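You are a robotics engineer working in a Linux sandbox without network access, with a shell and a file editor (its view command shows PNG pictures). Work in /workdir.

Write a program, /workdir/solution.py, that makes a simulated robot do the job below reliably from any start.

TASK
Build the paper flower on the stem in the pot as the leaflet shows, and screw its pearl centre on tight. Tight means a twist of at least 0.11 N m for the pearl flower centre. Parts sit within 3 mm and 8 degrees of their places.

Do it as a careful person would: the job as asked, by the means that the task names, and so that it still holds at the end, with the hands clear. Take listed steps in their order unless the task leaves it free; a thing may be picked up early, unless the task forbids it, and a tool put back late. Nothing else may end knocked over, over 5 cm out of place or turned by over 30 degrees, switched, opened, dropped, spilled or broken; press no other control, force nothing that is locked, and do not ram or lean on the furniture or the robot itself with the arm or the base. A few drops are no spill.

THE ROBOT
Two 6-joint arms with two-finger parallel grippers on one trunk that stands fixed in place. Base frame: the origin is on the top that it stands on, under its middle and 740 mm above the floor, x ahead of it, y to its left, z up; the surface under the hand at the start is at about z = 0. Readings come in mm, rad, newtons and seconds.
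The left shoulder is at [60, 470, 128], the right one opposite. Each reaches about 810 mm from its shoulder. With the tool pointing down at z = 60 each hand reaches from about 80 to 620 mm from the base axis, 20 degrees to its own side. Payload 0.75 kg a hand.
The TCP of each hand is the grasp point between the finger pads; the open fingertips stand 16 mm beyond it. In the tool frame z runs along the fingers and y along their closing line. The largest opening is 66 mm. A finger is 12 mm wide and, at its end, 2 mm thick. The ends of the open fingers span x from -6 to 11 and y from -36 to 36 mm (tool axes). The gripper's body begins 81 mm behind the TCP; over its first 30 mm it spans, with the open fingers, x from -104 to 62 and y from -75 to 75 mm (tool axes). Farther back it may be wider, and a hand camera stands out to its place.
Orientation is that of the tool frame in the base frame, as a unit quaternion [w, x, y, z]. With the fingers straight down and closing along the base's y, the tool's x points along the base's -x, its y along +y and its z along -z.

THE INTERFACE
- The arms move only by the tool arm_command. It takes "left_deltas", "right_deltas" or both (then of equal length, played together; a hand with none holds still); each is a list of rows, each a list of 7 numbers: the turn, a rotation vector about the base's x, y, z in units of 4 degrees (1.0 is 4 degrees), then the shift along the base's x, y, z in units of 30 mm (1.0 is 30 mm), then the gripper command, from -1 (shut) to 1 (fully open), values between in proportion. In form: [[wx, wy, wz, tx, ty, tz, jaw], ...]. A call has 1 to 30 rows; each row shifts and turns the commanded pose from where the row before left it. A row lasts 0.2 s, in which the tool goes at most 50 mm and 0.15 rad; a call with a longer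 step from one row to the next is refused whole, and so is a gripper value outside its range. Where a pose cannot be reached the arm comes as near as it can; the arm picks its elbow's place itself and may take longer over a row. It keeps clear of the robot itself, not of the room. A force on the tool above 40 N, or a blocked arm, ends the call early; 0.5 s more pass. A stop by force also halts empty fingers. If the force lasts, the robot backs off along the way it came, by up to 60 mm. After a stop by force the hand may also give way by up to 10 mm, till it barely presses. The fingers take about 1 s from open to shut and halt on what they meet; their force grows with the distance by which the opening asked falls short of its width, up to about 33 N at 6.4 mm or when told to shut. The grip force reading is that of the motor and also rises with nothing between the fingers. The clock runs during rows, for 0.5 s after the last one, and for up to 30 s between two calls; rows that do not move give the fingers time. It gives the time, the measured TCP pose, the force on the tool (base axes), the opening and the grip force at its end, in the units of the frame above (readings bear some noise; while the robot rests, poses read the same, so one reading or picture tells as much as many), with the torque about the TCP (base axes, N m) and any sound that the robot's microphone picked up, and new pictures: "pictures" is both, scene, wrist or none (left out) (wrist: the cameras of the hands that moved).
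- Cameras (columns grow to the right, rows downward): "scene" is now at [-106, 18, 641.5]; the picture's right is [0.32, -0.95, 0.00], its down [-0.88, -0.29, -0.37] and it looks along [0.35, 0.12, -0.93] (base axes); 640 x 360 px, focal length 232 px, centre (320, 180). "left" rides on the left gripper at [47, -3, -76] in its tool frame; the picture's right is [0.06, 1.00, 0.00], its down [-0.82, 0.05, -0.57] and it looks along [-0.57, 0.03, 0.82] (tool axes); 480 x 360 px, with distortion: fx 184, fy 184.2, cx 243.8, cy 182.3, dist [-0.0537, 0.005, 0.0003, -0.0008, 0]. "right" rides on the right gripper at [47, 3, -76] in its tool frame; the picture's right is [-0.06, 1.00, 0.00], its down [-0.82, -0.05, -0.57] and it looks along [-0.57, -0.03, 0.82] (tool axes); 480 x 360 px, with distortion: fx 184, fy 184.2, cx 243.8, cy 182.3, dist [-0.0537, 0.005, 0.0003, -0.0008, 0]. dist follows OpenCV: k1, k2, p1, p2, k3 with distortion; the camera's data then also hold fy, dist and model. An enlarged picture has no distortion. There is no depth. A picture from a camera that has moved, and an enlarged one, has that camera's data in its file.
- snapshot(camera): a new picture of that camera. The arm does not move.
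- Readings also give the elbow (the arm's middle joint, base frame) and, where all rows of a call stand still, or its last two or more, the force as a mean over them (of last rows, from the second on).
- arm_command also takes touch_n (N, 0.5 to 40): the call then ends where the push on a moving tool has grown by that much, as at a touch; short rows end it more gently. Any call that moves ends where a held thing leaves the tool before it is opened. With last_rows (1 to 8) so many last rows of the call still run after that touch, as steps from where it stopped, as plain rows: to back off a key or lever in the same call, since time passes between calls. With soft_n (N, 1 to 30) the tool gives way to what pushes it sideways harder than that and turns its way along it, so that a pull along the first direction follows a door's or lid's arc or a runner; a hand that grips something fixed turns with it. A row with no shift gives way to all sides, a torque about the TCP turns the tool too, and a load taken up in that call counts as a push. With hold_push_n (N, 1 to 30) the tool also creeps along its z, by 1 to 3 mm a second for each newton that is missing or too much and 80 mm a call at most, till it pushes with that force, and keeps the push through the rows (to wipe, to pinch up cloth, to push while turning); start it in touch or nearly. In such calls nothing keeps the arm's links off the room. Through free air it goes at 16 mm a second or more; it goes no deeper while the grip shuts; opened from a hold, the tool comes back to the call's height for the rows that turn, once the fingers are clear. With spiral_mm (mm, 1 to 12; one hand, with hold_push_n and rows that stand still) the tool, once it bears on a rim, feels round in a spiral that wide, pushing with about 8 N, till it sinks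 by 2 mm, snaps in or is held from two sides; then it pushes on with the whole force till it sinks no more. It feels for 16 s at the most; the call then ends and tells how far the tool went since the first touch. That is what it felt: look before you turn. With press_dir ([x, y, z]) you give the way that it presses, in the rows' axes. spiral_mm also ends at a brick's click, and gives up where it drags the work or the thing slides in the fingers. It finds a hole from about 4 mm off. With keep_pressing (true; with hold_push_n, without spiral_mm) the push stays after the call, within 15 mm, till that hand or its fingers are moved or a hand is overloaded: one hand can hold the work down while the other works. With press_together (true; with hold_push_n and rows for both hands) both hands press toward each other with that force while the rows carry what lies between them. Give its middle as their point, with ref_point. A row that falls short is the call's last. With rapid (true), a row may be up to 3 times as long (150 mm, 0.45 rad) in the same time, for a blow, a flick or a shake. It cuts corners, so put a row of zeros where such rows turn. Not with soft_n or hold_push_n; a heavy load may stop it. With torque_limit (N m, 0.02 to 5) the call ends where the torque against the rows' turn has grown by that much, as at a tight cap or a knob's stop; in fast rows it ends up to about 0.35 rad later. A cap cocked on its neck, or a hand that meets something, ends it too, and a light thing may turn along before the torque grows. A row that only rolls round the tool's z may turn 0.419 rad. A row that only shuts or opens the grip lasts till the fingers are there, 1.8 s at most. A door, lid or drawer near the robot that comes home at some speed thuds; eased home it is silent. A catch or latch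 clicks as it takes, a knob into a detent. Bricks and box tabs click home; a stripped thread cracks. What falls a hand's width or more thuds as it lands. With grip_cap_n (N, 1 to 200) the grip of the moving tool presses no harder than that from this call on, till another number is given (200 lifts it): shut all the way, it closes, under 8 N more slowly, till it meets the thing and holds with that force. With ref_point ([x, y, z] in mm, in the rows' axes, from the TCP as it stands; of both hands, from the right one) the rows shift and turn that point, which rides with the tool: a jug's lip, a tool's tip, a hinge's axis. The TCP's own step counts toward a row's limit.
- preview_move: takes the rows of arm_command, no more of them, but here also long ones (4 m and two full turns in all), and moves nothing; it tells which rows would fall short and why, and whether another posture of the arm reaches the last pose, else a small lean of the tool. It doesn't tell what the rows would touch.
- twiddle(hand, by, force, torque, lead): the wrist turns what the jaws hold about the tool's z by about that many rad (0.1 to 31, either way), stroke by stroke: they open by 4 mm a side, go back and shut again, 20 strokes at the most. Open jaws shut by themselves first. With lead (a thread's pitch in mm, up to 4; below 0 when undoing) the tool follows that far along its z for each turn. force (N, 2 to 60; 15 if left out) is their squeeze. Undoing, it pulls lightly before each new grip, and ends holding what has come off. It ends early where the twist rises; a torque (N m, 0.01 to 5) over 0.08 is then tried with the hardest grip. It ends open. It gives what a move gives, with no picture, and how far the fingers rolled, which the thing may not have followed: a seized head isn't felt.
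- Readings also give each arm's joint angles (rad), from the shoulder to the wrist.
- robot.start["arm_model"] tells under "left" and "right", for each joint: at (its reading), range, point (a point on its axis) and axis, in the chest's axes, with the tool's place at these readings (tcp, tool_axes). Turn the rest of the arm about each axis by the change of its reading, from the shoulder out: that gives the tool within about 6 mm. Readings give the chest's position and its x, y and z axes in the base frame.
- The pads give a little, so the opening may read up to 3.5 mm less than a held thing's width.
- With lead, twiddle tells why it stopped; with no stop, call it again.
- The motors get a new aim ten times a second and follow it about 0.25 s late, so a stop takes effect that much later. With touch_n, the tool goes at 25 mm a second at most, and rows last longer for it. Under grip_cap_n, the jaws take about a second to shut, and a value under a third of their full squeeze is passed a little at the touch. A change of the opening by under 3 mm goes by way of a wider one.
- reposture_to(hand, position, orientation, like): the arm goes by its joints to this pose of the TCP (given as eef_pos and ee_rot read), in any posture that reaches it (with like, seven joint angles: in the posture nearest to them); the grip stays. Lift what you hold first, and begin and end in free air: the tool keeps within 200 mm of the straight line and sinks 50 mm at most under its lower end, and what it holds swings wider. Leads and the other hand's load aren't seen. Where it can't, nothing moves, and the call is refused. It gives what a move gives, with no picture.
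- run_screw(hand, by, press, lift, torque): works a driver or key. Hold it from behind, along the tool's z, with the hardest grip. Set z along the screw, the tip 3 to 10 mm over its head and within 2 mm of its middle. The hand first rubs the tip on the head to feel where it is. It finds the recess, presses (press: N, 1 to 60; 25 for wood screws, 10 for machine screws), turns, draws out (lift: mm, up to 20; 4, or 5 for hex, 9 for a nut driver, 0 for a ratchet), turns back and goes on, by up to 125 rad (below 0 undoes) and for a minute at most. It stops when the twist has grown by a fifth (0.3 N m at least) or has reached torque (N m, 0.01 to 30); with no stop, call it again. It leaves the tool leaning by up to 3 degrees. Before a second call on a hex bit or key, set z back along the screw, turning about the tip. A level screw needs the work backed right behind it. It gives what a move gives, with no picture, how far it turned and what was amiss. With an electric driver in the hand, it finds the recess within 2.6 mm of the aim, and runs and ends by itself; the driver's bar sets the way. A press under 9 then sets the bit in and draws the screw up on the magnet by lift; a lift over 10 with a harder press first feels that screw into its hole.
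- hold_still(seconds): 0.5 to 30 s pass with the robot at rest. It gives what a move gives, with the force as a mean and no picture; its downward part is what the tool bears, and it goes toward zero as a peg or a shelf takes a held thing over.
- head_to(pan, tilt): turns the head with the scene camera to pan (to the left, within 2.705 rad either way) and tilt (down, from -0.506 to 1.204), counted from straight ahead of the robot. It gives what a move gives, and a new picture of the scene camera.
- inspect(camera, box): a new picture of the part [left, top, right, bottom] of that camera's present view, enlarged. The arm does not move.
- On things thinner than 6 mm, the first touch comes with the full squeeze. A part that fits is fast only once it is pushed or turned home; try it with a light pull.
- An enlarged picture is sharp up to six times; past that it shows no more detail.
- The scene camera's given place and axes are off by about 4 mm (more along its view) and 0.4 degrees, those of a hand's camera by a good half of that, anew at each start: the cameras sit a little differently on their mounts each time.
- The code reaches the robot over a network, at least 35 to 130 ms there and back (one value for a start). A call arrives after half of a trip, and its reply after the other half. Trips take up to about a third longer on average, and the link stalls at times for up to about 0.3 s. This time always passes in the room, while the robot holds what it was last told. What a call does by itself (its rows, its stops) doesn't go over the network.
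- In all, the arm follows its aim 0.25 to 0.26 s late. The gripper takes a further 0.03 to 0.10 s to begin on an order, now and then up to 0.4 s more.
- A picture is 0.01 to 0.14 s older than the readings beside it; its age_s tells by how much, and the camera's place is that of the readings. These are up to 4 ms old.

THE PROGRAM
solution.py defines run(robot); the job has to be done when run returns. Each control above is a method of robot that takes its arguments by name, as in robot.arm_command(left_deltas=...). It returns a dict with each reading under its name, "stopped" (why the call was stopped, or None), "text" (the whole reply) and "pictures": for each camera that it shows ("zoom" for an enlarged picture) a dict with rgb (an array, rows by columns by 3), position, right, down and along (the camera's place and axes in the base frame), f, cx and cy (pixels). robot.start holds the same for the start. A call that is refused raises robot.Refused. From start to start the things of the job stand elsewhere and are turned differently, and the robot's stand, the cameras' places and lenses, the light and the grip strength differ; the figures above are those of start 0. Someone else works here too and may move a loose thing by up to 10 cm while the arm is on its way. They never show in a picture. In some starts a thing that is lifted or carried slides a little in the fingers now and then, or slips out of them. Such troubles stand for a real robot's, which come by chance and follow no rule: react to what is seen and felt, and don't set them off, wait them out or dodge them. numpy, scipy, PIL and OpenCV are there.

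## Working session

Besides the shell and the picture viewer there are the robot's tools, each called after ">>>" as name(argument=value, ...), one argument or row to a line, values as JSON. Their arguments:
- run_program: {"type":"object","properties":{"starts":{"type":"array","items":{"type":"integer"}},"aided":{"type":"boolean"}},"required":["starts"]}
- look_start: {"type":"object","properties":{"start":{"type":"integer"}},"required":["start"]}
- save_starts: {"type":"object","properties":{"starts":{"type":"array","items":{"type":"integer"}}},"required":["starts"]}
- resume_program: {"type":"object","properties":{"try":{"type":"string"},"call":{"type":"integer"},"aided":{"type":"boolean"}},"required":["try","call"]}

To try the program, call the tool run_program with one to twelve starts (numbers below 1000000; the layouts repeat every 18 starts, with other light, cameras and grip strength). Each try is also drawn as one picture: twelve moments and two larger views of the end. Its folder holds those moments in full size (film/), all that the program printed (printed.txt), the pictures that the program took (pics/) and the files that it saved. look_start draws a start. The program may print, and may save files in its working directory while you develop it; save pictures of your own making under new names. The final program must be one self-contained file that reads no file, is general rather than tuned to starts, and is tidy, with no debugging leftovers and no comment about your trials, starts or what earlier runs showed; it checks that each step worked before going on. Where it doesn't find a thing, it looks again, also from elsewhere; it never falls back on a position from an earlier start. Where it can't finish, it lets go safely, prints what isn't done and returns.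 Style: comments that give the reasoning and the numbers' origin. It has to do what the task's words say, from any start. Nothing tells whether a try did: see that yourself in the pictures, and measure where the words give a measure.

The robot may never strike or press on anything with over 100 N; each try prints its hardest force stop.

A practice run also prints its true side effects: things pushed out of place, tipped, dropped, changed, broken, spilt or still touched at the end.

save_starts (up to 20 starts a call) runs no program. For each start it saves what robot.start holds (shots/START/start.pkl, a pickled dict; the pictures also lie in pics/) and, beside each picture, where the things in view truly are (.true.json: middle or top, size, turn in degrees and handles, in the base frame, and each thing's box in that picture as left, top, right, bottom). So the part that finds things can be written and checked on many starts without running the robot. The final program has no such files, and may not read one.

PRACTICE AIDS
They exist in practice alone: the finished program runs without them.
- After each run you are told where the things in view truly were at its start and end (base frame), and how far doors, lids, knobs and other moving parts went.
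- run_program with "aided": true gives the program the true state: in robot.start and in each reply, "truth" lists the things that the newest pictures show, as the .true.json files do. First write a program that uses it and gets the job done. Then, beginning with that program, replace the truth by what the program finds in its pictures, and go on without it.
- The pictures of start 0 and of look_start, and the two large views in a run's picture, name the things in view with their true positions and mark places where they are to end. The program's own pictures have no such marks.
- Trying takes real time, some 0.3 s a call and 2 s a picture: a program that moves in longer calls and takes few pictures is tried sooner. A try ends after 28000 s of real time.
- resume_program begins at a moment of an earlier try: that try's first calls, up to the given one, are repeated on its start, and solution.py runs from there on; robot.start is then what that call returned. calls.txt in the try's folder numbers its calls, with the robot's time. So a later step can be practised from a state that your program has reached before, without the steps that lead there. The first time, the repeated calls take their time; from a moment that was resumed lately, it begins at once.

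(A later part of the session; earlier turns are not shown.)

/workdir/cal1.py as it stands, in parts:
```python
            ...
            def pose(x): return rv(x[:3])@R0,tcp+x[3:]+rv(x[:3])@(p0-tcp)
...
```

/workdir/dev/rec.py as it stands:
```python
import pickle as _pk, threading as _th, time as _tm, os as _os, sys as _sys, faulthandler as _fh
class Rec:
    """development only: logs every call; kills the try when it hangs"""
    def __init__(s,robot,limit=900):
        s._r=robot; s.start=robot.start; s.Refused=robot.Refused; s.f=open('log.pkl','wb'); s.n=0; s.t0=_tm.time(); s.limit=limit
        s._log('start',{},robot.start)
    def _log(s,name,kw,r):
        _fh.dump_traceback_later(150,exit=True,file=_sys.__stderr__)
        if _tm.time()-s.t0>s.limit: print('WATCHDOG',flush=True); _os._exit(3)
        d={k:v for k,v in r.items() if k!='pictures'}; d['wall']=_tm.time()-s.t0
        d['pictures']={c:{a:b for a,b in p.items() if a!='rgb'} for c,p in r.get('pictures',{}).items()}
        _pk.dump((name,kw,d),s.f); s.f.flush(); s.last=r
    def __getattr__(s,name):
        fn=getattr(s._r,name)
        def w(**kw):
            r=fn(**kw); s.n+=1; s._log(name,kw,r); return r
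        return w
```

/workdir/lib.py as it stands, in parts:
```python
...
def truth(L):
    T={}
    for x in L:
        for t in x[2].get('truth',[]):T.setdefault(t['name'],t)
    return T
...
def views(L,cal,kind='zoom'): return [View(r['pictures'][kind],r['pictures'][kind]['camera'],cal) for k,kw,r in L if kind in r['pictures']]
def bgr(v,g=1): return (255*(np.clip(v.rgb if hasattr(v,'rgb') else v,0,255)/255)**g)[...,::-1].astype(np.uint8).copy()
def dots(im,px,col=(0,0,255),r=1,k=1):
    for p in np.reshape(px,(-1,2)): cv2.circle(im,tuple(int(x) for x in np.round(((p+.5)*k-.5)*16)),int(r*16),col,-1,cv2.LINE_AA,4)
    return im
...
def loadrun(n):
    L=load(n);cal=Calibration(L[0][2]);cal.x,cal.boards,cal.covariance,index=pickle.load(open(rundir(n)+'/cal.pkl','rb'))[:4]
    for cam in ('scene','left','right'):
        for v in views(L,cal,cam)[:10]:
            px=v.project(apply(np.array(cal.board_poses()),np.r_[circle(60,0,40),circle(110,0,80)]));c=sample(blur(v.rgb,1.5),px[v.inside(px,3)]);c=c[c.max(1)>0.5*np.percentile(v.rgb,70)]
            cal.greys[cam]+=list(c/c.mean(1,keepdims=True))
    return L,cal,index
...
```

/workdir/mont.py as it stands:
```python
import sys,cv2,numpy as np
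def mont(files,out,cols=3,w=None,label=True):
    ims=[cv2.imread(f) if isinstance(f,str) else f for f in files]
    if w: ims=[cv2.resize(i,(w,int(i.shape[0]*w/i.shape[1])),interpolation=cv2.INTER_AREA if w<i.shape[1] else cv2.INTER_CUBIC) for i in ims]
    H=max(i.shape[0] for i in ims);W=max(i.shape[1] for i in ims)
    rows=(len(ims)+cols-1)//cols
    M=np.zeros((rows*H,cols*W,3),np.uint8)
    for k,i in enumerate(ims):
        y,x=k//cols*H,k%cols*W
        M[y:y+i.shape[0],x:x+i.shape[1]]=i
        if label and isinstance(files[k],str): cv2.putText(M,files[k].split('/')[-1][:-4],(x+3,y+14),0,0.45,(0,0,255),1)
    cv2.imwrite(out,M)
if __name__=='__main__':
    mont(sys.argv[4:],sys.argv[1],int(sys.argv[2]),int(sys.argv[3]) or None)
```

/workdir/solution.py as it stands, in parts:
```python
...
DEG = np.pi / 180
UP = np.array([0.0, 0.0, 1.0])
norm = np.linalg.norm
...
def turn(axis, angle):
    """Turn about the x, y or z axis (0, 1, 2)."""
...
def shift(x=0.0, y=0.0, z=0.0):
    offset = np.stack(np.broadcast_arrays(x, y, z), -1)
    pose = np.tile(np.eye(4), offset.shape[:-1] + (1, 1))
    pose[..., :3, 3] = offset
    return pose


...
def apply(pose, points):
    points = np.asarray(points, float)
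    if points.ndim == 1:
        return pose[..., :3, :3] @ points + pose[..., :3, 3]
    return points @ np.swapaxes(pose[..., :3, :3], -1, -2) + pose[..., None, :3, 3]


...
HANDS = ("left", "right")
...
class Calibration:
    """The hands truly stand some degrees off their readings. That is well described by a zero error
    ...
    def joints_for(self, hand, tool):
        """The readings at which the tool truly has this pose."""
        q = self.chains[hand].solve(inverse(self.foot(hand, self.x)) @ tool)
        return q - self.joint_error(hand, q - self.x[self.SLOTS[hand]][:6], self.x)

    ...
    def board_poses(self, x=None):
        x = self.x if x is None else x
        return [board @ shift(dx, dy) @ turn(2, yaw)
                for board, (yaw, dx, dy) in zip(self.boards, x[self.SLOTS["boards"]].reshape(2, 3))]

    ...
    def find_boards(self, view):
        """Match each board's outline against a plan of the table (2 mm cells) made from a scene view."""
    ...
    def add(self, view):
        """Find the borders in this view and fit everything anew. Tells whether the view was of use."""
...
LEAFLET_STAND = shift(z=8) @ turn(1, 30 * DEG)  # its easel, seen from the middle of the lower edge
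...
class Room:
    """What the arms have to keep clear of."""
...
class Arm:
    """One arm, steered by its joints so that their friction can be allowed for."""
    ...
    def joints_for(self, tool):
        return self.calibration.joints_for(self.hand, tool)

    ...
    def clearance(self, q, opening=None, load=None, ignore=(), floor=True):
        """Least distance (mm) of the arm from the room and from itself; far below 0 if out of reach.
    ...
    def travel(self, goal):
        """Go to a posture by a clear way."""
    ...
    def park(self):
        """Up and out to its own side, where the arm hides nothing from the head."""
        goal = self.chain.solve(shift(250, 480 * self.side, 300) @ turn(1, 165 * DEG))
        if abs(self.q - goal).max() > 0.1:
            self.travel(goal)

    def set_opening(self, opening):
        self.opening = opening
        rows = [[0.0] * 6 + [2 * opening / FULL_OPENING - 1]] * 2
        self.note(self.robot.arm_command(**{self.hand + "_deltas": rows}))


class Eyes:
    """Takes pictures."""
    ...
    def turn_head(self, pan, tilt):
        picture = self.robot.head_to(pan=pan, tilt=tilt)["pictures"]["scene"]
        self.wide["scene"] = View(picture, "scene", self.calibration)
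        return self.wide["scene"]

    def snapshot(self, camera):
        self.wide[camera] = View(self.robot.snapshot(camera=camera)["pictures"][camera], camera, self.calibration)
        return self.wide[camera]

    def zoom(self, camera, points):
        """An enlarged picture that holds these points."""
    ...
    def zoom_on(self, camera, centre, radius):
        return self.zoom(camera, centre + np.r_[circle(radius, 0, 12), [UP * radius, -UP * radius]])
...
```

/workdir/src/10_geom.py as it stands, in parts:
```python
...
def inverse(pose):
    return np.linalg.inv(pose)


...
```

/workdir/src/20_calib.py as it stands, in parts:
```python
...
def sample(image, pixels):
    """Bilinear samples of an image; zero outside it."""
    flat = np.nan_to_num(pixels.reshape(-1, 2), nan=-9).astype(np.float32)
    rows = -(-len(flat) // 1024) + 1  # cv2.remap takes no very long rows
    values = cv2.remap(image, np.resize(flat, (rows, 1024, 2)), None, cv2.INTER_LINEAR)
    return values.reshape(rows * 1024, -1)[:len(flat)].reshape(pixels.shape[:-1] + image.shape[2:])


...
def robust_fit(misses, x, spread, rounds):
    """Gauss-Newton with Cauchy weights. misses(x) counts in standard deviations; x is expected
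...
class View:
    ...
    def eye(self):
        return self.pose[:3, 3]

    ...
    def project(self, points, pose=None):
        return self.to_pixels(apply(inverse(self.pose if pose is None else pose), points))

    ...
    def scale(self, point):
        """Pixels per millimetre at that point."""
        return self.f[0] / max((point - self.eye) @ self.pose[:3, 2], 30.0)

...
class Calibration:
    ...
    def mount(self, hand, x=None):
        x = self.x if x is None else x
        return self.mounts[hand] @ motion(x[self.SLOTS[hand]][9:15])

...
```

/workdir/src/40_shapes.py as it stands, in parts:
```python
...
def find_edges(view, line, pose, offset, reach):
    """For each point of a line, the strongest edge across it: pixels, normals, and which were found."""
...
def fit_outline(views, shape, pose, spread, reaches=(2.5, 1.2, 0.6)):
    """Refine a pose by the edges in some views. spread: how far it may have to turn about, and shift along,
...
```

View /tmp/m.png

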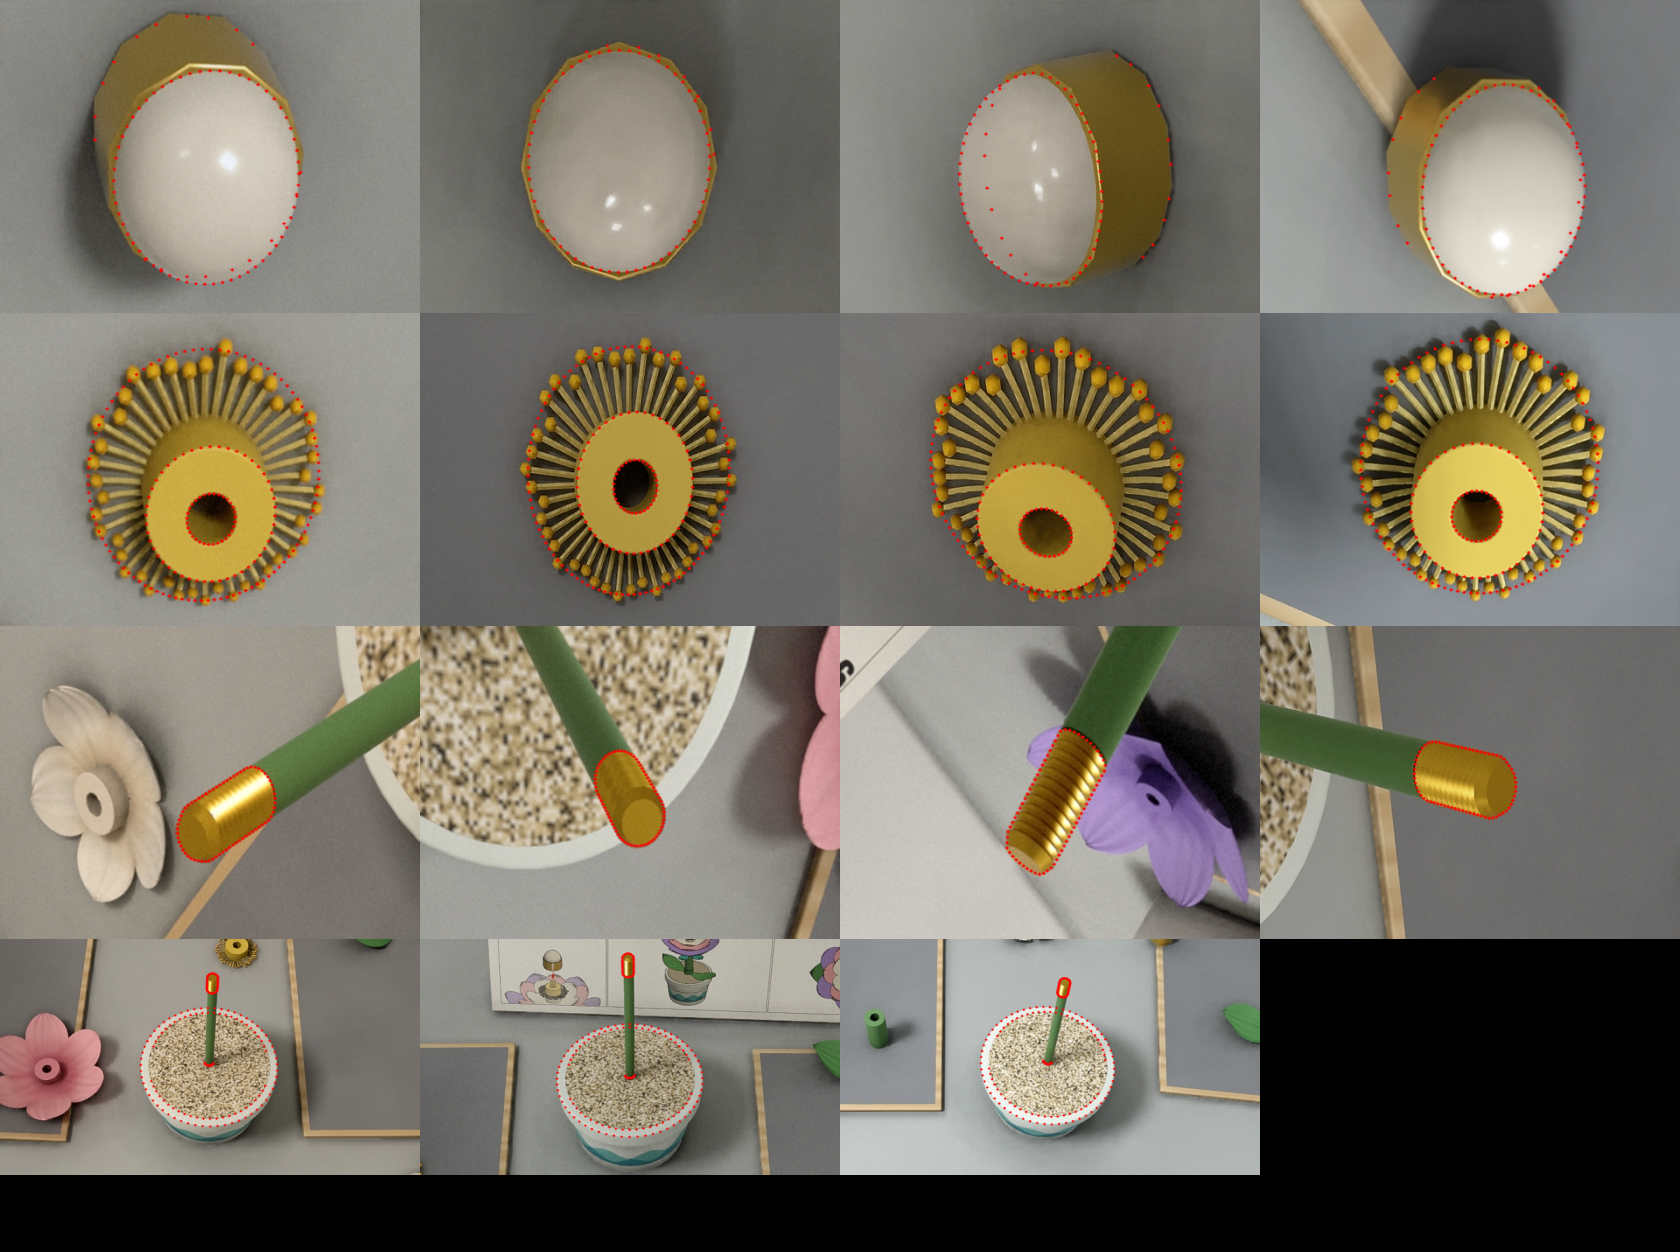

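```bash
cd /workdir && cat > dev/t5.py <<'E'
def run(robot):
    robot=Rec(robot,900)
    cal=Calibration(robot.start);room=Room();arms={h:Arm(robot,h,cal,room) for h in HANDS};eyes=Eyes(robot,cal,room)
    T={t['name']:t for t in robot.start['truth']}
    c=T['weighted flower pot']['centre'];room.things['pot']=np.array([[*c[:2],60,0,85],[*c[:2],5,0,198]])
    for a in arms.values(): a.park()
    v=eyes.turn_head(0,1.05);T.update({t['name']:t for t in robot.last['truth']})
    c=T['flower leaflet'];room.leaflet=shift(*c['centre'][:2])@turn(2,(c['yaw']+90)*DEG)@shift(-98)@LEAFLET_STAND
    names=[n for n in T if any(k in n for k in('pair','sleeve','calyx','ring','pearl'))]
    cal.find_boards(v);cal.add(v);index=[]
    eyes.zoom('scene',np.array([[480,280,0],[480,-440,0],[680,280,270],[680,-440,270]]));index.append(('leaflet','scene'))
    for xs in((-20,310),(270,600)):
        for ys in((-520,10),(-50,480)):
            eyes.zoom('scene',np.array([[x,y,0] for x in xs for y in ys],float));index.append(('survey','scene'))
    for n in names: eyes.zoom_on('scene',np.array(T[n]['centre']),max(T[n]['size'])/2+5);index.append((n,'scene'))
    eyes.zoom_on('scene',np.array(T['weighted flower pot']['centre']),115);index.append(('pot','scene'))
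    rng=np.random.default_rng(0)
    def look(h,c,dist,lo,hi):
        a=arms[h];N=150
        cam=shift(*c)@turn(2,rng.uniform(-np.pi,np.pi,N))@turn(1,rng.uniform(lo,hi,N)*DEG)@turn(2,rng.uniform(-np.pi,np.pi,N))@shift(z=dist)@turn(1,np.pi)@shift(-47,0,76)
        q=a.joints_for(cam);q=q[a.clearance(q)>25]
        if not len(q):return False
        q=q[:3][norm(q[:3]-a.q,axis=1).argmin()]
        try:a.travel(q)
        except Setback as e: print(e);return False
        return True
    for h in HANDS:
        for k in range(9):
            b=cal.board_poses()[int(h=='right')][:3,3]
            if look(h,b*[1,rng.uniform(0,1),1],rng.uniform(300,400),5,35): cal.add(eyes.snapshot(h))
        c=np.r_[T['weighted flower pot']['centre'][:2],198]
        for lo,hi in((10,30),(20,40),(30,50),(10,30),(20,40)):
            if look(h,c,130,lo,hi): cal.add(eyes.snapshot(h));eyes.zoom_on(h,c-UP*8,20);index.append(('tip',h))
        a=arms[h];a.travel(a.joints_for(shift(300,a.side*260,200)@turn(1,np.pi)))
        for w in(66,36,20):
            a.set_opening(w);eyes.zoom_on(h,apply(a.tool,[0,0,12]),w/2+8);index.append(('fingers',h,a.width))
        a.set_opening(66);a.park()
    _pk.dump((cal.x,cal.boards,cal.covariance,index),open('cal.pkl','wb'))
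E
cat dev/rec.py src/*.py dev/t5.py > solution.py
```

```text
(no output)
```

>>> run_program(
  starts=[0,6,7,8,11,13,15,17],
  aided=true,
)

```text
start 0: the program ran to its end; ended at 153 s after 106 calls; force stops 0; side effects: none; picture: runs/011_start0/film.png
truly, at the start (base frame, mm): weighted flower pot middle [301.0, 4.0, 99.0], turned -91.0 degrees; green paper leaf pair middle [423.0, -37.0, 12.0], turned -96.0 degrees; green stem sleeve middle [347.0, -91.0, 23.0], turned -67.0 degrees; teal paper calyx middle [107.0, -113.0, 6.0], turned -108.0 degrees; large purple petal ring middle [385.0, 300.0, 21.0], turned 179.0 degrees; pink petal ring middle [196.0, 159.0, 16.0], turned 52.0 degrees; small white petal ring middle [336.0, -306.0, 13.0], turned 100.0 degrees; yellow stamen ring middle [210.0, 320.0, 12.0], turned 143.0 degrees; pearl flower centre middle [116.0, -244.0, 12.0], turned 176.0 degrees; leaf board middle [352.0, -262.0, 3.0], turned -89.0 degrees; petal board middle [346.0, 263.0, 3.0], turned -88.0 degrees; flower leaflet middle [617.0, -6.0, 133.0], turned -91.0 degrees
truly, at the end (base frame, mm): weighted flower pot middle [301.0, 4.0, 99.0], turned -91.0 degrees; green paper leaf pair middle [423.0, -37.0, 12.0], turned -96.0 degrees; green stem sleeve middle [347.0, -91.0, 23.0], turned -67.0 degrees; teal paper calyx middle [107.0, -113.0, 6.0], turned -108.0 degrees; large purple petal ring middle [385.0, 300.0, 21.0], turned 179.0 degrees; pink petal ring middle [196.0, 159.0, 16.0], turned 52.0 degrees; small white petal ring middle [336.0, -306.0, 13.0], turned 100.0 degrees; yellow stamen ring middle [210.0, 320.0, 12.0], turned 143.0 degrees; pearl flower centre middle [116.0, -244.0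, 12.0], turned 176.0 degrees; orange t-shirt middle [297.0, 537.0, 40.0], its own corners (two of the hem, then the upper outer ends) [[378.0, 557.0, 11.0], [298.0, 570.0, 6.0], [224.0, 604.0, 6.0], [329.0, 459.0, 11.0]], the middle of its top edge [217.0, 499.0, 16.0], 19% lying open; t-shirt tray middle [383.0, 543.0, 23.0], turned -90.0 degrees; blue t-shirt middle [467.0, 549.0, 34.0], its own corners (two of the hem, then the upper outer ends) [[514.0, 572.0, 6.0], [501.0, 512.0, 5.0], [479.0, 470.0, 5.0], [436.0, 579.0, 5.0]], the middle of its top edge [480.0, 493.0, 33.0], 19% lying open; leaf board middle [352.0, -262.0, 3.0], turned -89.0 degrees; petal board middle [346.0, 263.0, 3.0], turned -88.0 degrees

start 6: the program ran to its end; ended at 145 s after 103 calls; force stops 0; side effects: none; picture: runs/011_start6/film.png
truly, at the start (base frame, mm): weighted flower pot middle [384.0, 8.0, 99.0], turned -170.0 degrees; green paper leaf pair middle [399.0, -147.0, 18.0], turned 154.0 degrees; green stem sleeve middle [347.0, 133.0, 29.0], turned -174.0 degrees; teal paper calyx middle [353.0, -292.0, 12.0], turned 148.0 degrees; large purple petal ring middle [482.0, 340.0, 21.0], turned -70.0 degrees; pink petal ring middle [187.0, 279.0, 16.0], turned 59.0 degrees; small white petal ring middle [213.0, -89.0, 10.0], turned 14.0 degrees; yellow stamen ring middle [157.0, 33.0, 6.0], turned 54.0 degrees; pearl flower centre middle [448.0, -281.0, 18.0], turned -73.0 degrees; leaf board middle [324.0, -229.0, 3.0], turned -87.0 degrees; petal board middle [341.0, 267.0, 3.0], turned -88.0 degrees; flower leaflet middle [630.0, 11.0, 133.0], turned -91.0 degrees
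truly, at the end (base frame, mm): weighted flower pot middle [446.0, -21.0, 99.0], turned -169.0 degrees; green paper leaf pair middle [399.0, -147.0, 18.0], turned 154.0 degrees; green stem sleeve middle [347.0, 133.0, 29.0], turned -174.0 degrees; teal paper calyx middle [353.0, -292.0, 12.0], turned 148.0 degrees; large purple petal ring middle [482.0, 340.0, 21.0], turned -70.0 degrees; pink petal ring middle [187.0, 279.0, 16.0], turned 59.0 degrees; small white petal ring middle [213.0, -89.0, 10.0], turned 14.0 degrees; yellow stamen ring middle [157.0, 33.0, 6.0], turned 54.0 degrees; pearl flower centre middle [448.0, -281.0, 18.0], turned -73.0 degrees; orange t-shirt middle [297.0, 537.0, 40.0], its own corners (two of the hem, then the upper outer ends) [[378.0, 556.0, 11.0], [298.0, 570.0, 6.0], [224.0, 604.0, 6.0], [329.0, 459.0, 11.0]], the middle of its top edge [217.0, 499.0, 16.0], 19% lying open; t-shirt tray middle [383.0, 543.0, 23.0], turned -90.0 degrees; blue t-shirt middle [467.0, 549.0, 34.0], its own corners (two of the hem, then the upper outer ends) [[514.0, 572.0, 6.0], [501.0, 512.0, 5.0], [480.0, 470.0, 5.0], [436.0, 579.0, 5.0]], the middle of its top edge [480.0, 493.0, 33.0], 19% lying open; petal board middle [341.0, 267.0, 3.0], turned -88.0 degrees; leaf board middle [324.0, -229.0, 3.0], turned -87.0 degrees

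start 7: the program ran to its end; ended at 147 s after 103 calls; force stops 0; side effects: none; picture: runs/011_start7/film.png
truly, at the start (base frame, mm): weighted flower pot middle [210.0, 20.0, 99.0], turned 74.0 degrees; green paper leaf pair middle [145.0, -142.0, 12.0], turned 2.0 degrees; green stem sleeve middle [408.0, 85.0, 10.0], turned 174.0 degrees; teal paper calyx middle [409.0, -249.0, 12.0], turned 78.0 degrees; large purple petal ring middle [376.0, 330.0, 21.0], turned 87.0 degrees; pink petal ring middle [135.0, 296.0, 12.0], turned 6.0 degrees; small white petal ring middle [415.0, 10.0, 7.0], turned 179.0 degrees; yellow stamen ring middle [326.0, -13.0, 6.0], turned -87.0 degrees; pearl flower centre middle [100.0, -259.0, 12.0], turned -160.0 degrees; leaf board middle [345.0, -226.0, 3.0], turned -90.0 degrees; petal board middle [313.0, 268.0, 3.0], turned -93.0 degrees; flower leaflet middle [619.0, 5.0, 133.0], turned -93.0 degrees; orange t-shirt middle [297.0, 537.0, 40.0], its own corners (two of the hem, then the upper outer ends) [[378.0, 556.0, 11.0], [298.0, 570.0, 6.0], [224.0, 604.0, 6.0], [329.0, 459.0, 11.0]], the middle of its top edge [217.0, 499.0, 16.0], 19% lying open; t-shirt tray middle [383.0, 543.0, 23.0], turned -90.0 degrees
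truly, at the end (base frame, mm): weighted flower pot middle [210.0, 20.0, 99.0], turned 74.0 degrees; green paper leaf pair middle [145.0, -142.0, 12.0], turned 2.0 degrees; green stem sleeve middle [408.0, 85.0, 10.0], turned 174.0 degrees; teal paper calyx middle [409.0, -249.0, 12.0], turned 78.0 degrees; large purple petal ring middle [376.0, 330.0, 21.0], turned 87.0 degrees; pink petal ring middle [135.0, 296.0, 12.0], turned 6.0 degrees; small white petal ring middle [415.0, 10.0, 7.0], turned 179.0 degrees; yellow stamen ring middle [326.0, -13.0, 6.0], turned -87.0 degrees; pearl flower centre middle [100.0, -259.0, 12.0], turned -160.0 degrees; orange t-shirt middle [297.0, 537.0, 40.0], its own corners (two of the hem, then the upper outer ends) [[378.0, 556.0, 11.0], [298.0, 570.0, 6.0], [224.0, 604.0, 6.0], [329.0, 459.0, 11.0]], the middle of its top edge [217.0, 499.0, 16.0], 19% lying open; t-shirt tray middle [383.0, 543.0, 23.0], turned -90.0 degrees; blue t-shirt middle [467.0, 549.0, 34.0], its own corners (two of the hem, then the upper outer ends) [[514.0, 572.0, 6.0], [501.0, 512.0, 5.0], [480.0, 470.0, 5.0], [436.0, 579.0, 5.0]], the middle of its top edge [480.0, 493.0, 33.0], 19% lying open; petal board middle [313.0, 268.0, 3.0], turned -93.0 degrees; leaf board middle [345.0, -226.0, 3.0], turned -90.0 degrees

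start 8: the program ran to its end; ended at 146 s after 103 calls; force stops 0; side effects: none; picture: runs/011_start8/film.png
truly, at the start (base frame, mm): weighted flower pot middle [371.0, -6.0, 99.0], turned 41.0 degrees; green paper leaf pair middle [447.0, -328.0, 18.0], turned -156.0 degrees; green stem sleeve middle [148.0, 44.0, 23.0], turned 166.0 degrees; teal paper calyx middle [290.0, -414.0, 9.0], turned -13.0 degrees; large purple petal ring middle [380.0, 274.0, 21.0], turned 14.0 degrees; pink petal ring middle [52.0, 125.0, 12.0], turned -89.0 degrees; small white petal ring middle [194.0, -51.0, 7.0], turned -87.0 degrees; yellow stamen ring middle [250.0, 316.0, 12.0], turned -147.0 degrees; pearl flower centre middle [63.0, -244.0, 12.0], turned -178.0 degrees; leaf board middle [318.0, -266.0, 3.0], turned -88.0 degrees; petal board middle [350.0, 253.0, 3.0], turned -89.0 degrees; flower leaflet middle [627.0, -6.0, 133.0], turned -88.0 degrees
truly, at the end (base frame, mm): weighted flower pot middle [371.0, -6.0, 99.0], turned 41.0 degrees; green paper leaf pair middle [447.0, -328.0, 18.0], turned -156.0 degrees; green stem sleeve middle [148.0, 44.0, 23.0], turned 166.0 degrees; teal paper calyx middle [290.0, -414.0, 9.0], turned -13.0 degrees; large purple petal ring middle [380.0, 274.0, 21.0], turned 14.0 degrees; pink petal ring middle [52.0, 125.0, 12.0], turned -89.0 degrees; small white petal ring middle [194.0, -51.0, 7.0], turned -87.0 degrees; yellow stamen ring middle [250.0, 316.0, 12.0], turned -147.0 degrees; pearl flower centre middle [63.0, -244.0, 12.0], turned -178.0 degrees; orange t-shirt middle [297.0, 537.0, 40.0], its own corners (two of the hem, then the upper outer ends) [[378.0, 557.0, 11.0], [298.0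, 570.0, 6.0], [224.0, 604.0, 6.0], [329.0, 459.0, 11.0]], the middle of its top edge [217.0, 499.0, 16.0], 19% lying open; t-shirt tray middle [383.0, 543.0, 23.0], turned -90.0 degrees; blue t-shirt middle [467.0, 549.0, 34.0], its own corners (two of the hem, then the upper outer ends) [[514.0, 572.0, 6.0], [501.0, 512.0, 5.0], [479.0, 470.0, 5.0], [436.0, 579.0, 5.0]], the middle of its top edge [480.0, 493.0, 33.0], 19% lying open; leaf board middle [318.0, -266.0, 3.0], turned -88.0 degrees; petal board middle [350.0, 253.0, 3.0], turned -89.0 degrees

start 11: the program ran to its end; ended at 148 s after 101 calls; force stops 0; side effects: none; picture: runs/011_start11/film.png
truly, at the start (base frame, mm): weighted flower pot middle [249.0, -2.0, 99.0], turned 177.0 degrees; green paper leaf pair middle [166.0, -134.0, 17.0], turned -17.0 degrees; green stem sleeve middle [334.0, 295.0, 29.0], turned -116.0 degrees; teal paper calyx middle [34.0, -316.0, 6.0], turned -76.0 degrees; large purple petal ring middle [456.0, 331.0, 21.0], turned 126.0 degrees; pink petal ring middle [195.0, 338.0, 18.0], turned -98.0 degrees; small white petal ring middle [432.0, -1.0, 7.0], turned -55.0 degrees; yellow stamen ring middle [308.0, 371.0, 12.0], turned -165.0 degrees; pearl flower centre middle [91.0, -4.0, 12.0], turned 126.0 degrees; orange t-shirt middle [297.0, 537.0, 40.0], its own corners (two of the hem, then the upper outer ends) [[378.0, 556.0, 11.0], [298.0, 570.0, 6.0], [224.0, 604.0, 6.0], [329.0, 459.0, 11.0]], the middle of its top edge [217.0, 499.0, 16.0], 19% lying open; petal board middle [314.0, 274.0, 3.0], turned -91.0 degrees; t-shirt tray middle [383.0, 543.0, 23.0], turned -90.0 degrees; blue t-shirt middle [467.0, 549.0, 34.0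], its own corners (two of the hem, then the upper outer ends) [[514.0, 572.0, 6.0], [501.0, 512.0, 5.0], [480.0, 470.0, 5.0], [436.0, 579.0, 5.0]], the middle of its top edge [480.0, 493.0, 33.0], 19% lying open; leaf board middle [291.0, -271.0, 3.0], turned -104.0 degrees; flower leaflet middle [613.0, -18.0, 133.0], turned -90.0 degrees
truly, at the end (base frame, mm): weighted flower pot middle [249.0, -2.0, 99.0], turned 177.0 degrees; green paper leaf pair middle [166.0, -134.0, 17.0], turned -17.0 degrees; green stem sleeve middle [334.0, 295.0, 29.0], turned -116.0 degrees; teal paper calyx middle [34.0, -316.0, 6.0], turned -76.0 degrees; large purple petal ring middle [456.0, 331.0, 21.0], turned 126.0 degrees; pink petal ring middle [195.0, 338.0, 18.0], turned -98.0 degrees; small white petal ring middle [432.0, -1.0, 7.0], turned -55.0 degrees; yellow stamen ring middle [308.0, 371.0, 12.0], turned -165.0 degrees; pearl flower centre middle [91.0, -4.0, 12.0], turned 126.0 degrees; orange t-shirt middle [297.0, 537.0, 40.0], its own corners (two of the hem, then the upper outer ends) [[378.0, 556.0, 11.0], [298.0, 570.0, 6.0], [224.0, 604.0, 6.0], [329.0, 459.0, 11.0]], the middle of its top edge [217.0, 499.0, 16.0], 19% lying open; t-shirt tray middle [383.0, 543.0, 23.0], turned -90.0 degrees; blue t-shirt middle [467.0, 549.0, 34.0], its own corners (two of the hem, then the upper outer ends) [[514.0, 572.0, 6.0], [501.0, 512.0, 5.0], [480.0, 470.0, 5.0], [436.0, 579.0, 5.0]], the middle of its top edge [480.0, 493.0, 33.0], 19% lying open; leaf board middle [291.0, -271.0, 3.0], turned -104.0 degrees; petal board middle [314.0, 274.0, 3.0], turned -91.0 degrees

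start 13: the program ran to its end; ended at 154 s after 102 calls; force stops 0; side effects: none; picture: runs/011_start13/film.png
truly, at the start (base frame, mm): weighted flower pot middle [240.0, 1.0, 99.0], turned 150.0 degrees; green paper leaf pair middle [420.0, -270.0, 18.0], turned 81.0 degrees; green stem sleeve middle [163.0, 143.0, 10.0], turned -90.0 degrees; teal paper calyx middle [99.0, -205.0, 6.0], turned 174.0 degrees; large purple petal ring middle [367.0, 355.0, 21.0], turned -85.0 degrees; pink petal ring middle [208.0, 284.0, 18.0], turned -111.0 degrees; small white petal ring middle [315.0, -253.0, 13.0], turned -68.0 degrees; yellow stamen ring middle [407.0, 13.0, 6.0], turned 91.0 degrees; pearl flower centre middle [196.0, -366.0, 17.0], turned 93.0 degrees; leaf board middle [343.0, -235.0, 3.0], turned -90.0 degrees; petal board middle [343.0, 265.0, 3.0], turned -90.0 degrees; flower leaflet middle [621.0, 3.0, 133.0], turned -93.0 degrees
truly, at the end (base frame, mm): weighted flower pot middle [240.0, 1.0, 99.0], turned 150.0 degrees; green paper leaf pair middle [420.0, -270.0, 18.0], turned 81.0 degrees; green stem sleeve middle [163.0, 143.0, 10.0], turned -90.0 degrees; teal paper calyx middle [99.0, -205.0, 6.0], turned 174.0 degrees; large purple petal ring middle [367.0, 355.0, 21.0], turned -85.0 degrees; pink petal ring middle [208.0, 284.0, 18.0], turned -111.0 degrees; small white petal ring middle [315.0, -253.0, 13.0], turned -68.0 degrees; yellow stamen ring middle [407.0, 13.0, 6.0], turned 91.0 degrees; pearl flower centre middle [196.0, -366.0, 17.0], turned 93.0 degrees; orange t-shirt middle [297.0, 537.0, 40.0], its own corners (two of the hem, then the upper outer ends) [[378.0, 557.0, 11.0], [298.0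, 570.0, 6.0], [224.0, 604.0, 6.0], [329.0, 459.0, 11.0]], the middle of its top edge [217.0, 499.0, 16.0], 19% lying open; t-shirt tray middle [383.0, 543.0, 23.0], turned -90.0 degrees; blue t-shirt middle [467.0, 549.0, 34.0], its own corners (two of the hem, then the upper outer ends) [[514.0, 572.0, 6.0], [501.0, 512.0, 5.0], [479.0, 470.0, 5.0], [436.0, 579.0, 5.0]], the middle of its top edge [480.0, 493.0, 33.0], 19% lying open; petal board middle [343.0, 265.0, 3.0], turned -90.0 degrees; leaf board middle [343.0, -235.0, 3.0], turned -90.0 degrees

start 15: the program ran to its end; ended at 148 s after 102 calls; force stops 0; side effects: none; picture: runs/011_start15/film.png
truly, at the start (base frame, mm): weighted flower pot middle [372.0, -96.0, 99.0], turned 143.0 degrees; green paper leaf pair middle [439.0, -377.0, 18.0], turned -91.0 degrees; green stem sleeve middle [492.0, -35.0, 23.0], turned -134.0 degrees; teal paper calyx middle [237.0, -422.0, 12.0], turned -144.0 degrees; large purple petal ring middle [447.0, 206.0, 21.0], turned 28.0 degrees; pink petal ring middle [200.0, 84.0, 18.0], turned -117.0 degrees; small white petal ring middle [193.0, -260.0, 12.0], turned -112.0 degrees; yellow stamen ring middle [203.0, 209.0, 12.0], turned -70.0 degrees; pearl flower centre middle [131.0, -63.0, 12.0], turned -42.0 degrees; leaf board middle [343.0, -335.0, 3.0], turned -90.0 degrees; petal board middle [336.0, 161.0, 3.0], turned -93.0 degrees; flower leaflet middle [625.0, -178.0, 133.0], turned -88.0 degrees
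truly, at the end (base frame, mm): weighted flower pot middle [372.0, -96.0, 99.0], turned 143.0 degrees; green paper leaf pair middle [439.0, -377.0, 18.0], turned -91.0 degrees; green stem sleeve middle [492.0, -35.0, 23.0], turned -134.0 degrees; teal paper calyx middle [237.0, -422.0, 12.0], turned -144.0 degrees; large purple petal ring middle [447.0, 206.0, 21.0], turned 28.0 degrees; pink petal ring middle [200.0, 84.0, 18.0], turned -117.0 degrees; small white petal ring middle [193.0, -260.0, 12.0], turned -112.0 degrees; yellow stamen ring middle [203.0, 209.0, 12.0], turned -70.0 degrees; pearl flower centre middle [131.0, -63.0, 12.0], turned -42.0 degrees; orange t-shirt middle [297.0, 437.0, 40.0], its own corners (two of the hem, then the upper outer ends) [[378.0, 456.0, 11.0], [298.0, 470.0, 6.0], [224.0, 504.0, 6.0], [329.0, 359.0, 11.0]], the middle of its top edge [217.0, 399.0, 16.0], 19% lying open; t-shirt tray middle [383.0, 443.0, 23.0], turned -90.0 degrees; leaf board middle [343.0, -335.0, 3.0], turned -90.0 degrees; blue t-shirt middle [467.0, 449.0, 34.0], its own corners (two of the hem, then the upper outer ends) [[514.0, 472.0, 6.0], [501.0, 412.0, 5.0], [480.0, 370.0, 5.0], [436.0, 479.0, 5.0]], the middle of its top edge [480.0, 393.0, 33.0], 19% lying open; petal board middle [336.0, 161.0, 3.0], turned -93.0 degrees

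start 17: the program ran to its end; ended at 148 s after 101 calls; force stops 0; side effects: none; picture: runs/011_start17/film.png
truly, at the start (base frame, mm): weighted flower pot middle [201.0, -75.0, 99.0], turned -177.0 degrees; green paper leaf pair middle [439.0, -121.0, 14.0], turned 124.0 degrees; green stem sleeve middle [222.0, 52.0, 10.0], turned 176.0 degrees; teal paper calyx middle [267.0, -425.0, 10.0], turned -167.0 degrees; large purple petal ring middle [406.0, 283.0, 21.0], turned 87.0 degrees; pink petal ring middle [202.0, 268.0, 18.0], turned 145.0 degrees; small white petal ring middle [413.0, -352.0, 13.0], turned -150.0 degrees; yellow stamen ring middle [479.0, 14.0, 6.0], turned -106.0 degrees; pearl flower centre middle [52.0, -279.0, 12.0], turned -32.0 degrees; leaf board middle [343.0, -285.0, 3.0], turned -90.0 degrees; petal board middle [343.0, 222.0, 3.0], turned -93.0 degrees; flower leaflet middle [633.0, -53.0, 133.0], turned -89.0 degrees
truly, at the end (base frame, mm): weighted flower pot middle [201.0, -75.0, 99.0], turned -177.0 degrees; green paper leaf pair middle [439.0, -121.0, 14.0], turned 124.0 degrees; green stem sleeve middle [222.0, 52.0, 10.0], turned 176.0 degrees; teal paper calyx middle [267.0, -425.0, 10.0], turned -167.0 degrees; large purple petal ring middle [406.0, 283.0, 21.0], turned 87.0 degrees; pink petal ring middle [202.0, 268.0, 18.0], turned 145.0 degrees; small white petal ring middle [413.0, -352.0, 13.0], turned -150.0 degrees; yellow stamen ring middle [479.0, 14.0, 6.0], turned -106.0 degrees; pearl flower centre middle [52.0, -279.0, 12.0], turned -32.0 degrees; orange t-shirt middle [297.0, 487.0, 40.0], its own corners (two of the hem, then the upper outer ends) [[378.0, 506.0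, 11.0], [298.0, 520.0, 6.0], [224.0, 554.0, 6.0], [329.0, 409.0, 11.0]], the middle of its top edge [217.0, 449.0, 16.0], 19% lying open; t-shirt tray middle [383.0, 493.0, 23.0], turned -90.0 degrees; blue t-shirt middle [467.0, 499.0, 34.0], its own corners (two of the hem, then the upper outer ends) [[514.0, 522.0, 6.0], [501.0, 462.0, 5.0], [480.0, 420.0, 5.0], [436.0, 529.0, 5.0]], the middle of its top edge [480.0, 443.0, 33.0], 19% lying open; leaf board middle [343.0, -285.0, 3.0], turned -90.0 degrees; petal board middle [343.0, 222.0, 3.0], turned -93.0 degrees
```

```bash
cd /workdir && cat > /tmp/a.py <<'E'
from lib import *
ims=[];l=[]
for n in (0,6,7,8,11,13,15,17):
  L,cal,index=loadrun(f'11.{n}');V=views(L,cal);T=truth(L)
  c=T['flower leaflet'];P=shift(*c['centre'][:2])@turn(2,(c['yaw']+90)*DEG)@shift(-98)@LEAFLET_STAND
  g=np.stack(np.meshgrid([0],np.arange(240,-240,-1.),np.arange(330,-30,-1.),indexing='ij'),-1)[0].transpose(1,0,2)
  l.append(bgr(sample(V[0].rgb,V[0].project(apply(P,g)))))
  if n in(0,):
    for v,x in zip(V,index):
      if x[0]=='fingers':
        tool=v.pose@inverse(cal.mount(x[1]));w=x[2]/2;print(x)
        ims.append(dots(bgr(v,.55),v.project(apply(tool,[[a,s*(w+b),16] for a in(-6,0,6) for s in(-1,1) for b in(0,2)])),r=1.5))
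mont(l,'/tmp/m2.png',4,480);mont(ims,'/tmp/m.png',3,480)
E
./py /tmp/a.py
```

```text
('fingers', 'left', 66.0)
('fingers', 'left', 35.9)
('fingers', 'left', 20.0)
('fingers', 'right', 66.0)
('fingers', 'right', 35.9)
('fingers', 'right', 20.0)
```

View /tmp/m.png

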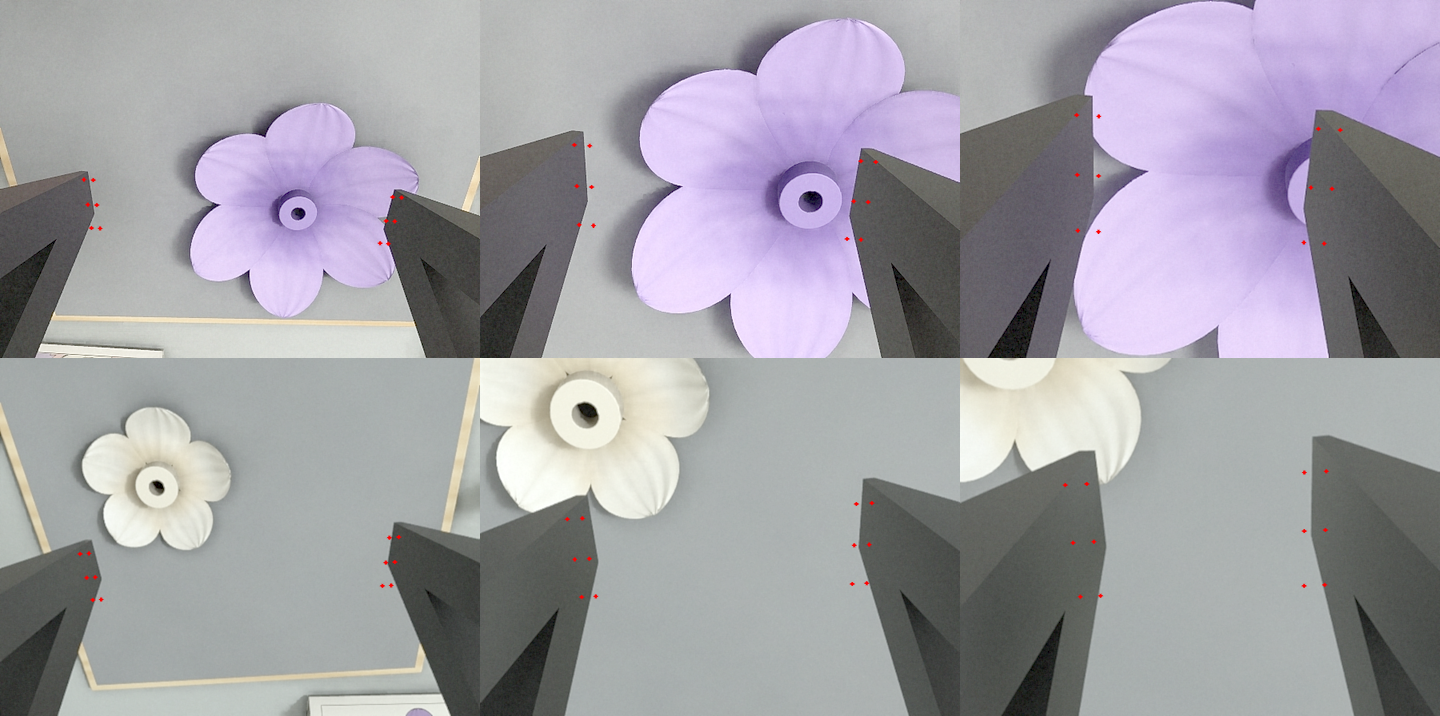

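View /tmp/m2.png

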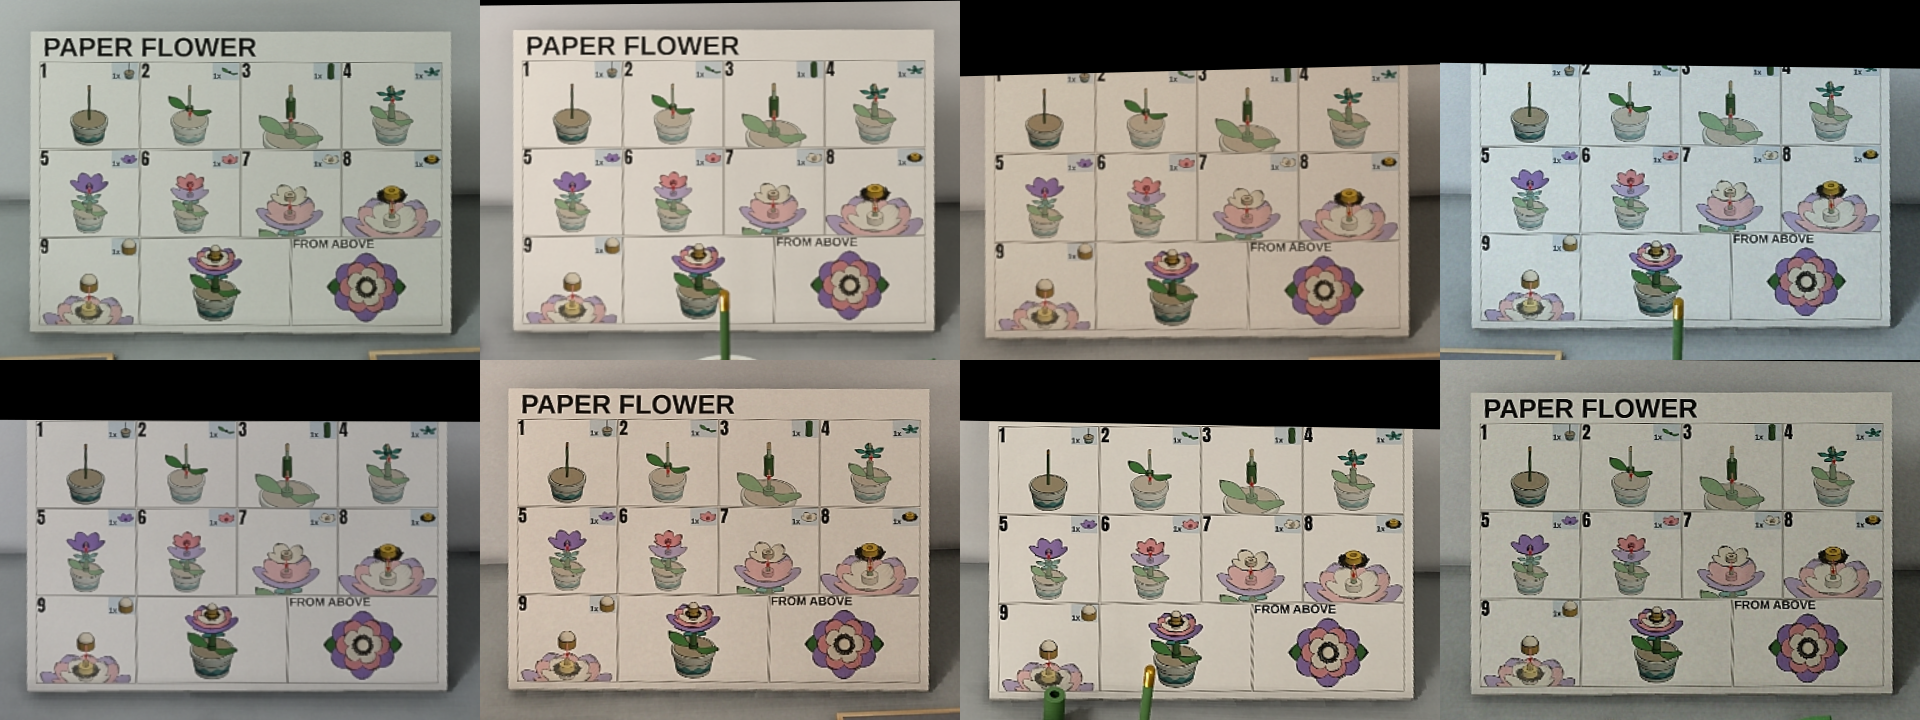

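```bash
cd /workdir && cat > /tmp/a.py <<'E'
from lib import *
def fl(d,w):
    xp,xm,th,yo,sx,sy,sm=d;o=[]
    c=np.array([[xp+sx*12,th+sy*12,4],[xp,th,16],[xp,0,16],[xm,0,16],[xm-sm*12,0,4]])+[0,w/2+yo,0]
    t=np.r_[np.linspace(.1,.9,8),1.4,1.6,np.linspace(2.1,2.9,8),np.linspace(3.1,3.9,8)]
    for s in(1,-1):
        f=lambda t:np.array([np.interp(t,range(5),k) for k in c.T]).T*[1,s,1]
        o.append(Line(f(t),f(t-.01*s),None,.1))
    return o
class F:
    middle=UP*16
    def __init__(s,w):s.w=w
    def lines(s,eye):return fl(d0,s.w)
d0=np.array([8,-3,1.6,0,.2,.5,.2]);S=[];P=[]
for n in (0,6,7,8,11,13,15,17):
  L,cal,index=loadrun(f'11.{n}');V=views(L,cal)
  for h in HANDS:
    vs=[(v,x[2]) for v,x in zip(V,index) if x[:2]==('fingers',h)]
    for v,w in vs: v.pose=cal.mount(h)
    s=fit_outline([vs[0][0]],F(66),np.eye(4),[1e-4]*3+[3]*3,(6,3,1.5,.6));P.append(s.pose);S+=[(v,w,len(P)-1) for v,w in vs]
    print(n,h,s.pose[:3,3],round(s.quality,2),(cal.mount(h)-cal.mounts[h])[:3,3])
x=np.zeros(7+3*len(P))
def LL(x,w,i): return P[i]@shift(*x[7+3*i:10+3*i]),fl(d0+x[:7],w)
for reach in(1.5,.8,.5):
    E=[[find_edges(v,l,LL(x,w,i)[0],0,int(reach*v.scale(UP*16))+2) for l in LL(x,w,i)[1]] for v,w,i in S]
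    def miss(x): return np.concatenate([((v.project(apply(LL(x,w,i)[0],l.points))-e)*n).sum(1)[f]/.4 for (v,w,i),EE in zip(S,E) for l,(e,n,f,_) in zip(LL(x,w,i)[1],EE)]+[(P[i][:3,3]+x[7+3*i:10+3*i])/1.5 for i in range(len(P))])
    x,_=robust_fit(miss,x,np.r_[3,3,1,1,.3,.3,.3,[9]*3*len(P)],3)
print(d0+x[:7],np.percentile(abs(miss(x)),[50,90]));D=np.array([p[:3,3] for p in P])+x[7:].reshape(-1,3);print(D[::2].mean(0),D[1::2].mean(0),D.std(0))
E
./py /tmp/a.py
```

```text
0 left [ 0.38 -0.5  -1.23] 0.69 [ 0.56  0.99 -0.86]
0 right [0.86 0.94 0.96] 0.65 [ 1.67 -1.1  -1.48]
6 left [ 0.47 -0.47 -1.81] 0.69 [-1.28  0.32 -0.65]
6 right [ 0.97 -0.15 -0.49] 0.67 [-1.19  0.36  1.29]
7 left [ 0.37  0.09 -0.52] 0.69 [ 2.19  0.92 -1.58]
7 right [ 1.1  -0.21 -2.48] 0.69 [ 0.77 -0.46 -0.83]
8 left [ 0.88  0.33 -1.07] 0.69 [0.25 0.09 1.87]
8 right [ 0.38 -0.87 -0.69] 0.67 [ 0.92 -2.18 -3.09]
11 left [ 0.27  0.02 -0.17] 0.5 [ 0.26  0.15 -2.42]
11 right [ 0.95  0.02 -0.66] 0.48 [-2.42  0.31  3.73]
13 left [ 0.72 -0.03  0.66] 0.65 [ 1.78 -0.84  2.23]
13 right [ 1.68  0.34 -0.72] 0.65 [-2.    1.13  3.33]
15 left [ 1.57 -0.91 -3.16] 0.67 [ 4.38  0.43 -3.34]
15 right [ 1.41  1.47 -2.99] 0.61 [-1.62  1.18 -2.23]
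17 left [ 1.22  0.78 -1.33] 0.67 [ 2.53 -0.26 -1.51]
17 right [-0.24  0.26  1.43] 0.73 [0.01 0.45 2.12]
[ 8.75 -1.26  1.57 -0.06  0.18  0.5   0.07] [0.95 3.6 ]
[-0.02 -0.11 -0.91] [ 0.15  0.23 -0.49] [0.5  0.62 1.26]
```

```bash
cd /workdir && sed -i 's/^d0=.*;S=/d0=np.array([8.75,-1.3,1.6,0,.18,.5,.07]);S=/; /print(n,h/d' /tmp/a.py && cat >> /tmp/a.py <<'E'
mont([dots(bgr(v,.55),v.project(apply(LL(x,w,i)[0],np.concatenate([l.points for l in LL(x,w,i)[1]]))),r=1) for v,w,i in S[3:6]+S[12:15]],'/tmp/m.png',3,620)
E
./py /tmp/a.py
```

```text
[ 8.79 -1.23  1.57 -0.06  0.18  0.5   0.06] [0.92 3.57]
[-0.08 -0.11 -0.9 ] [ 0.08  0.23 -0.48] [0.51 0.62 1.26]
```

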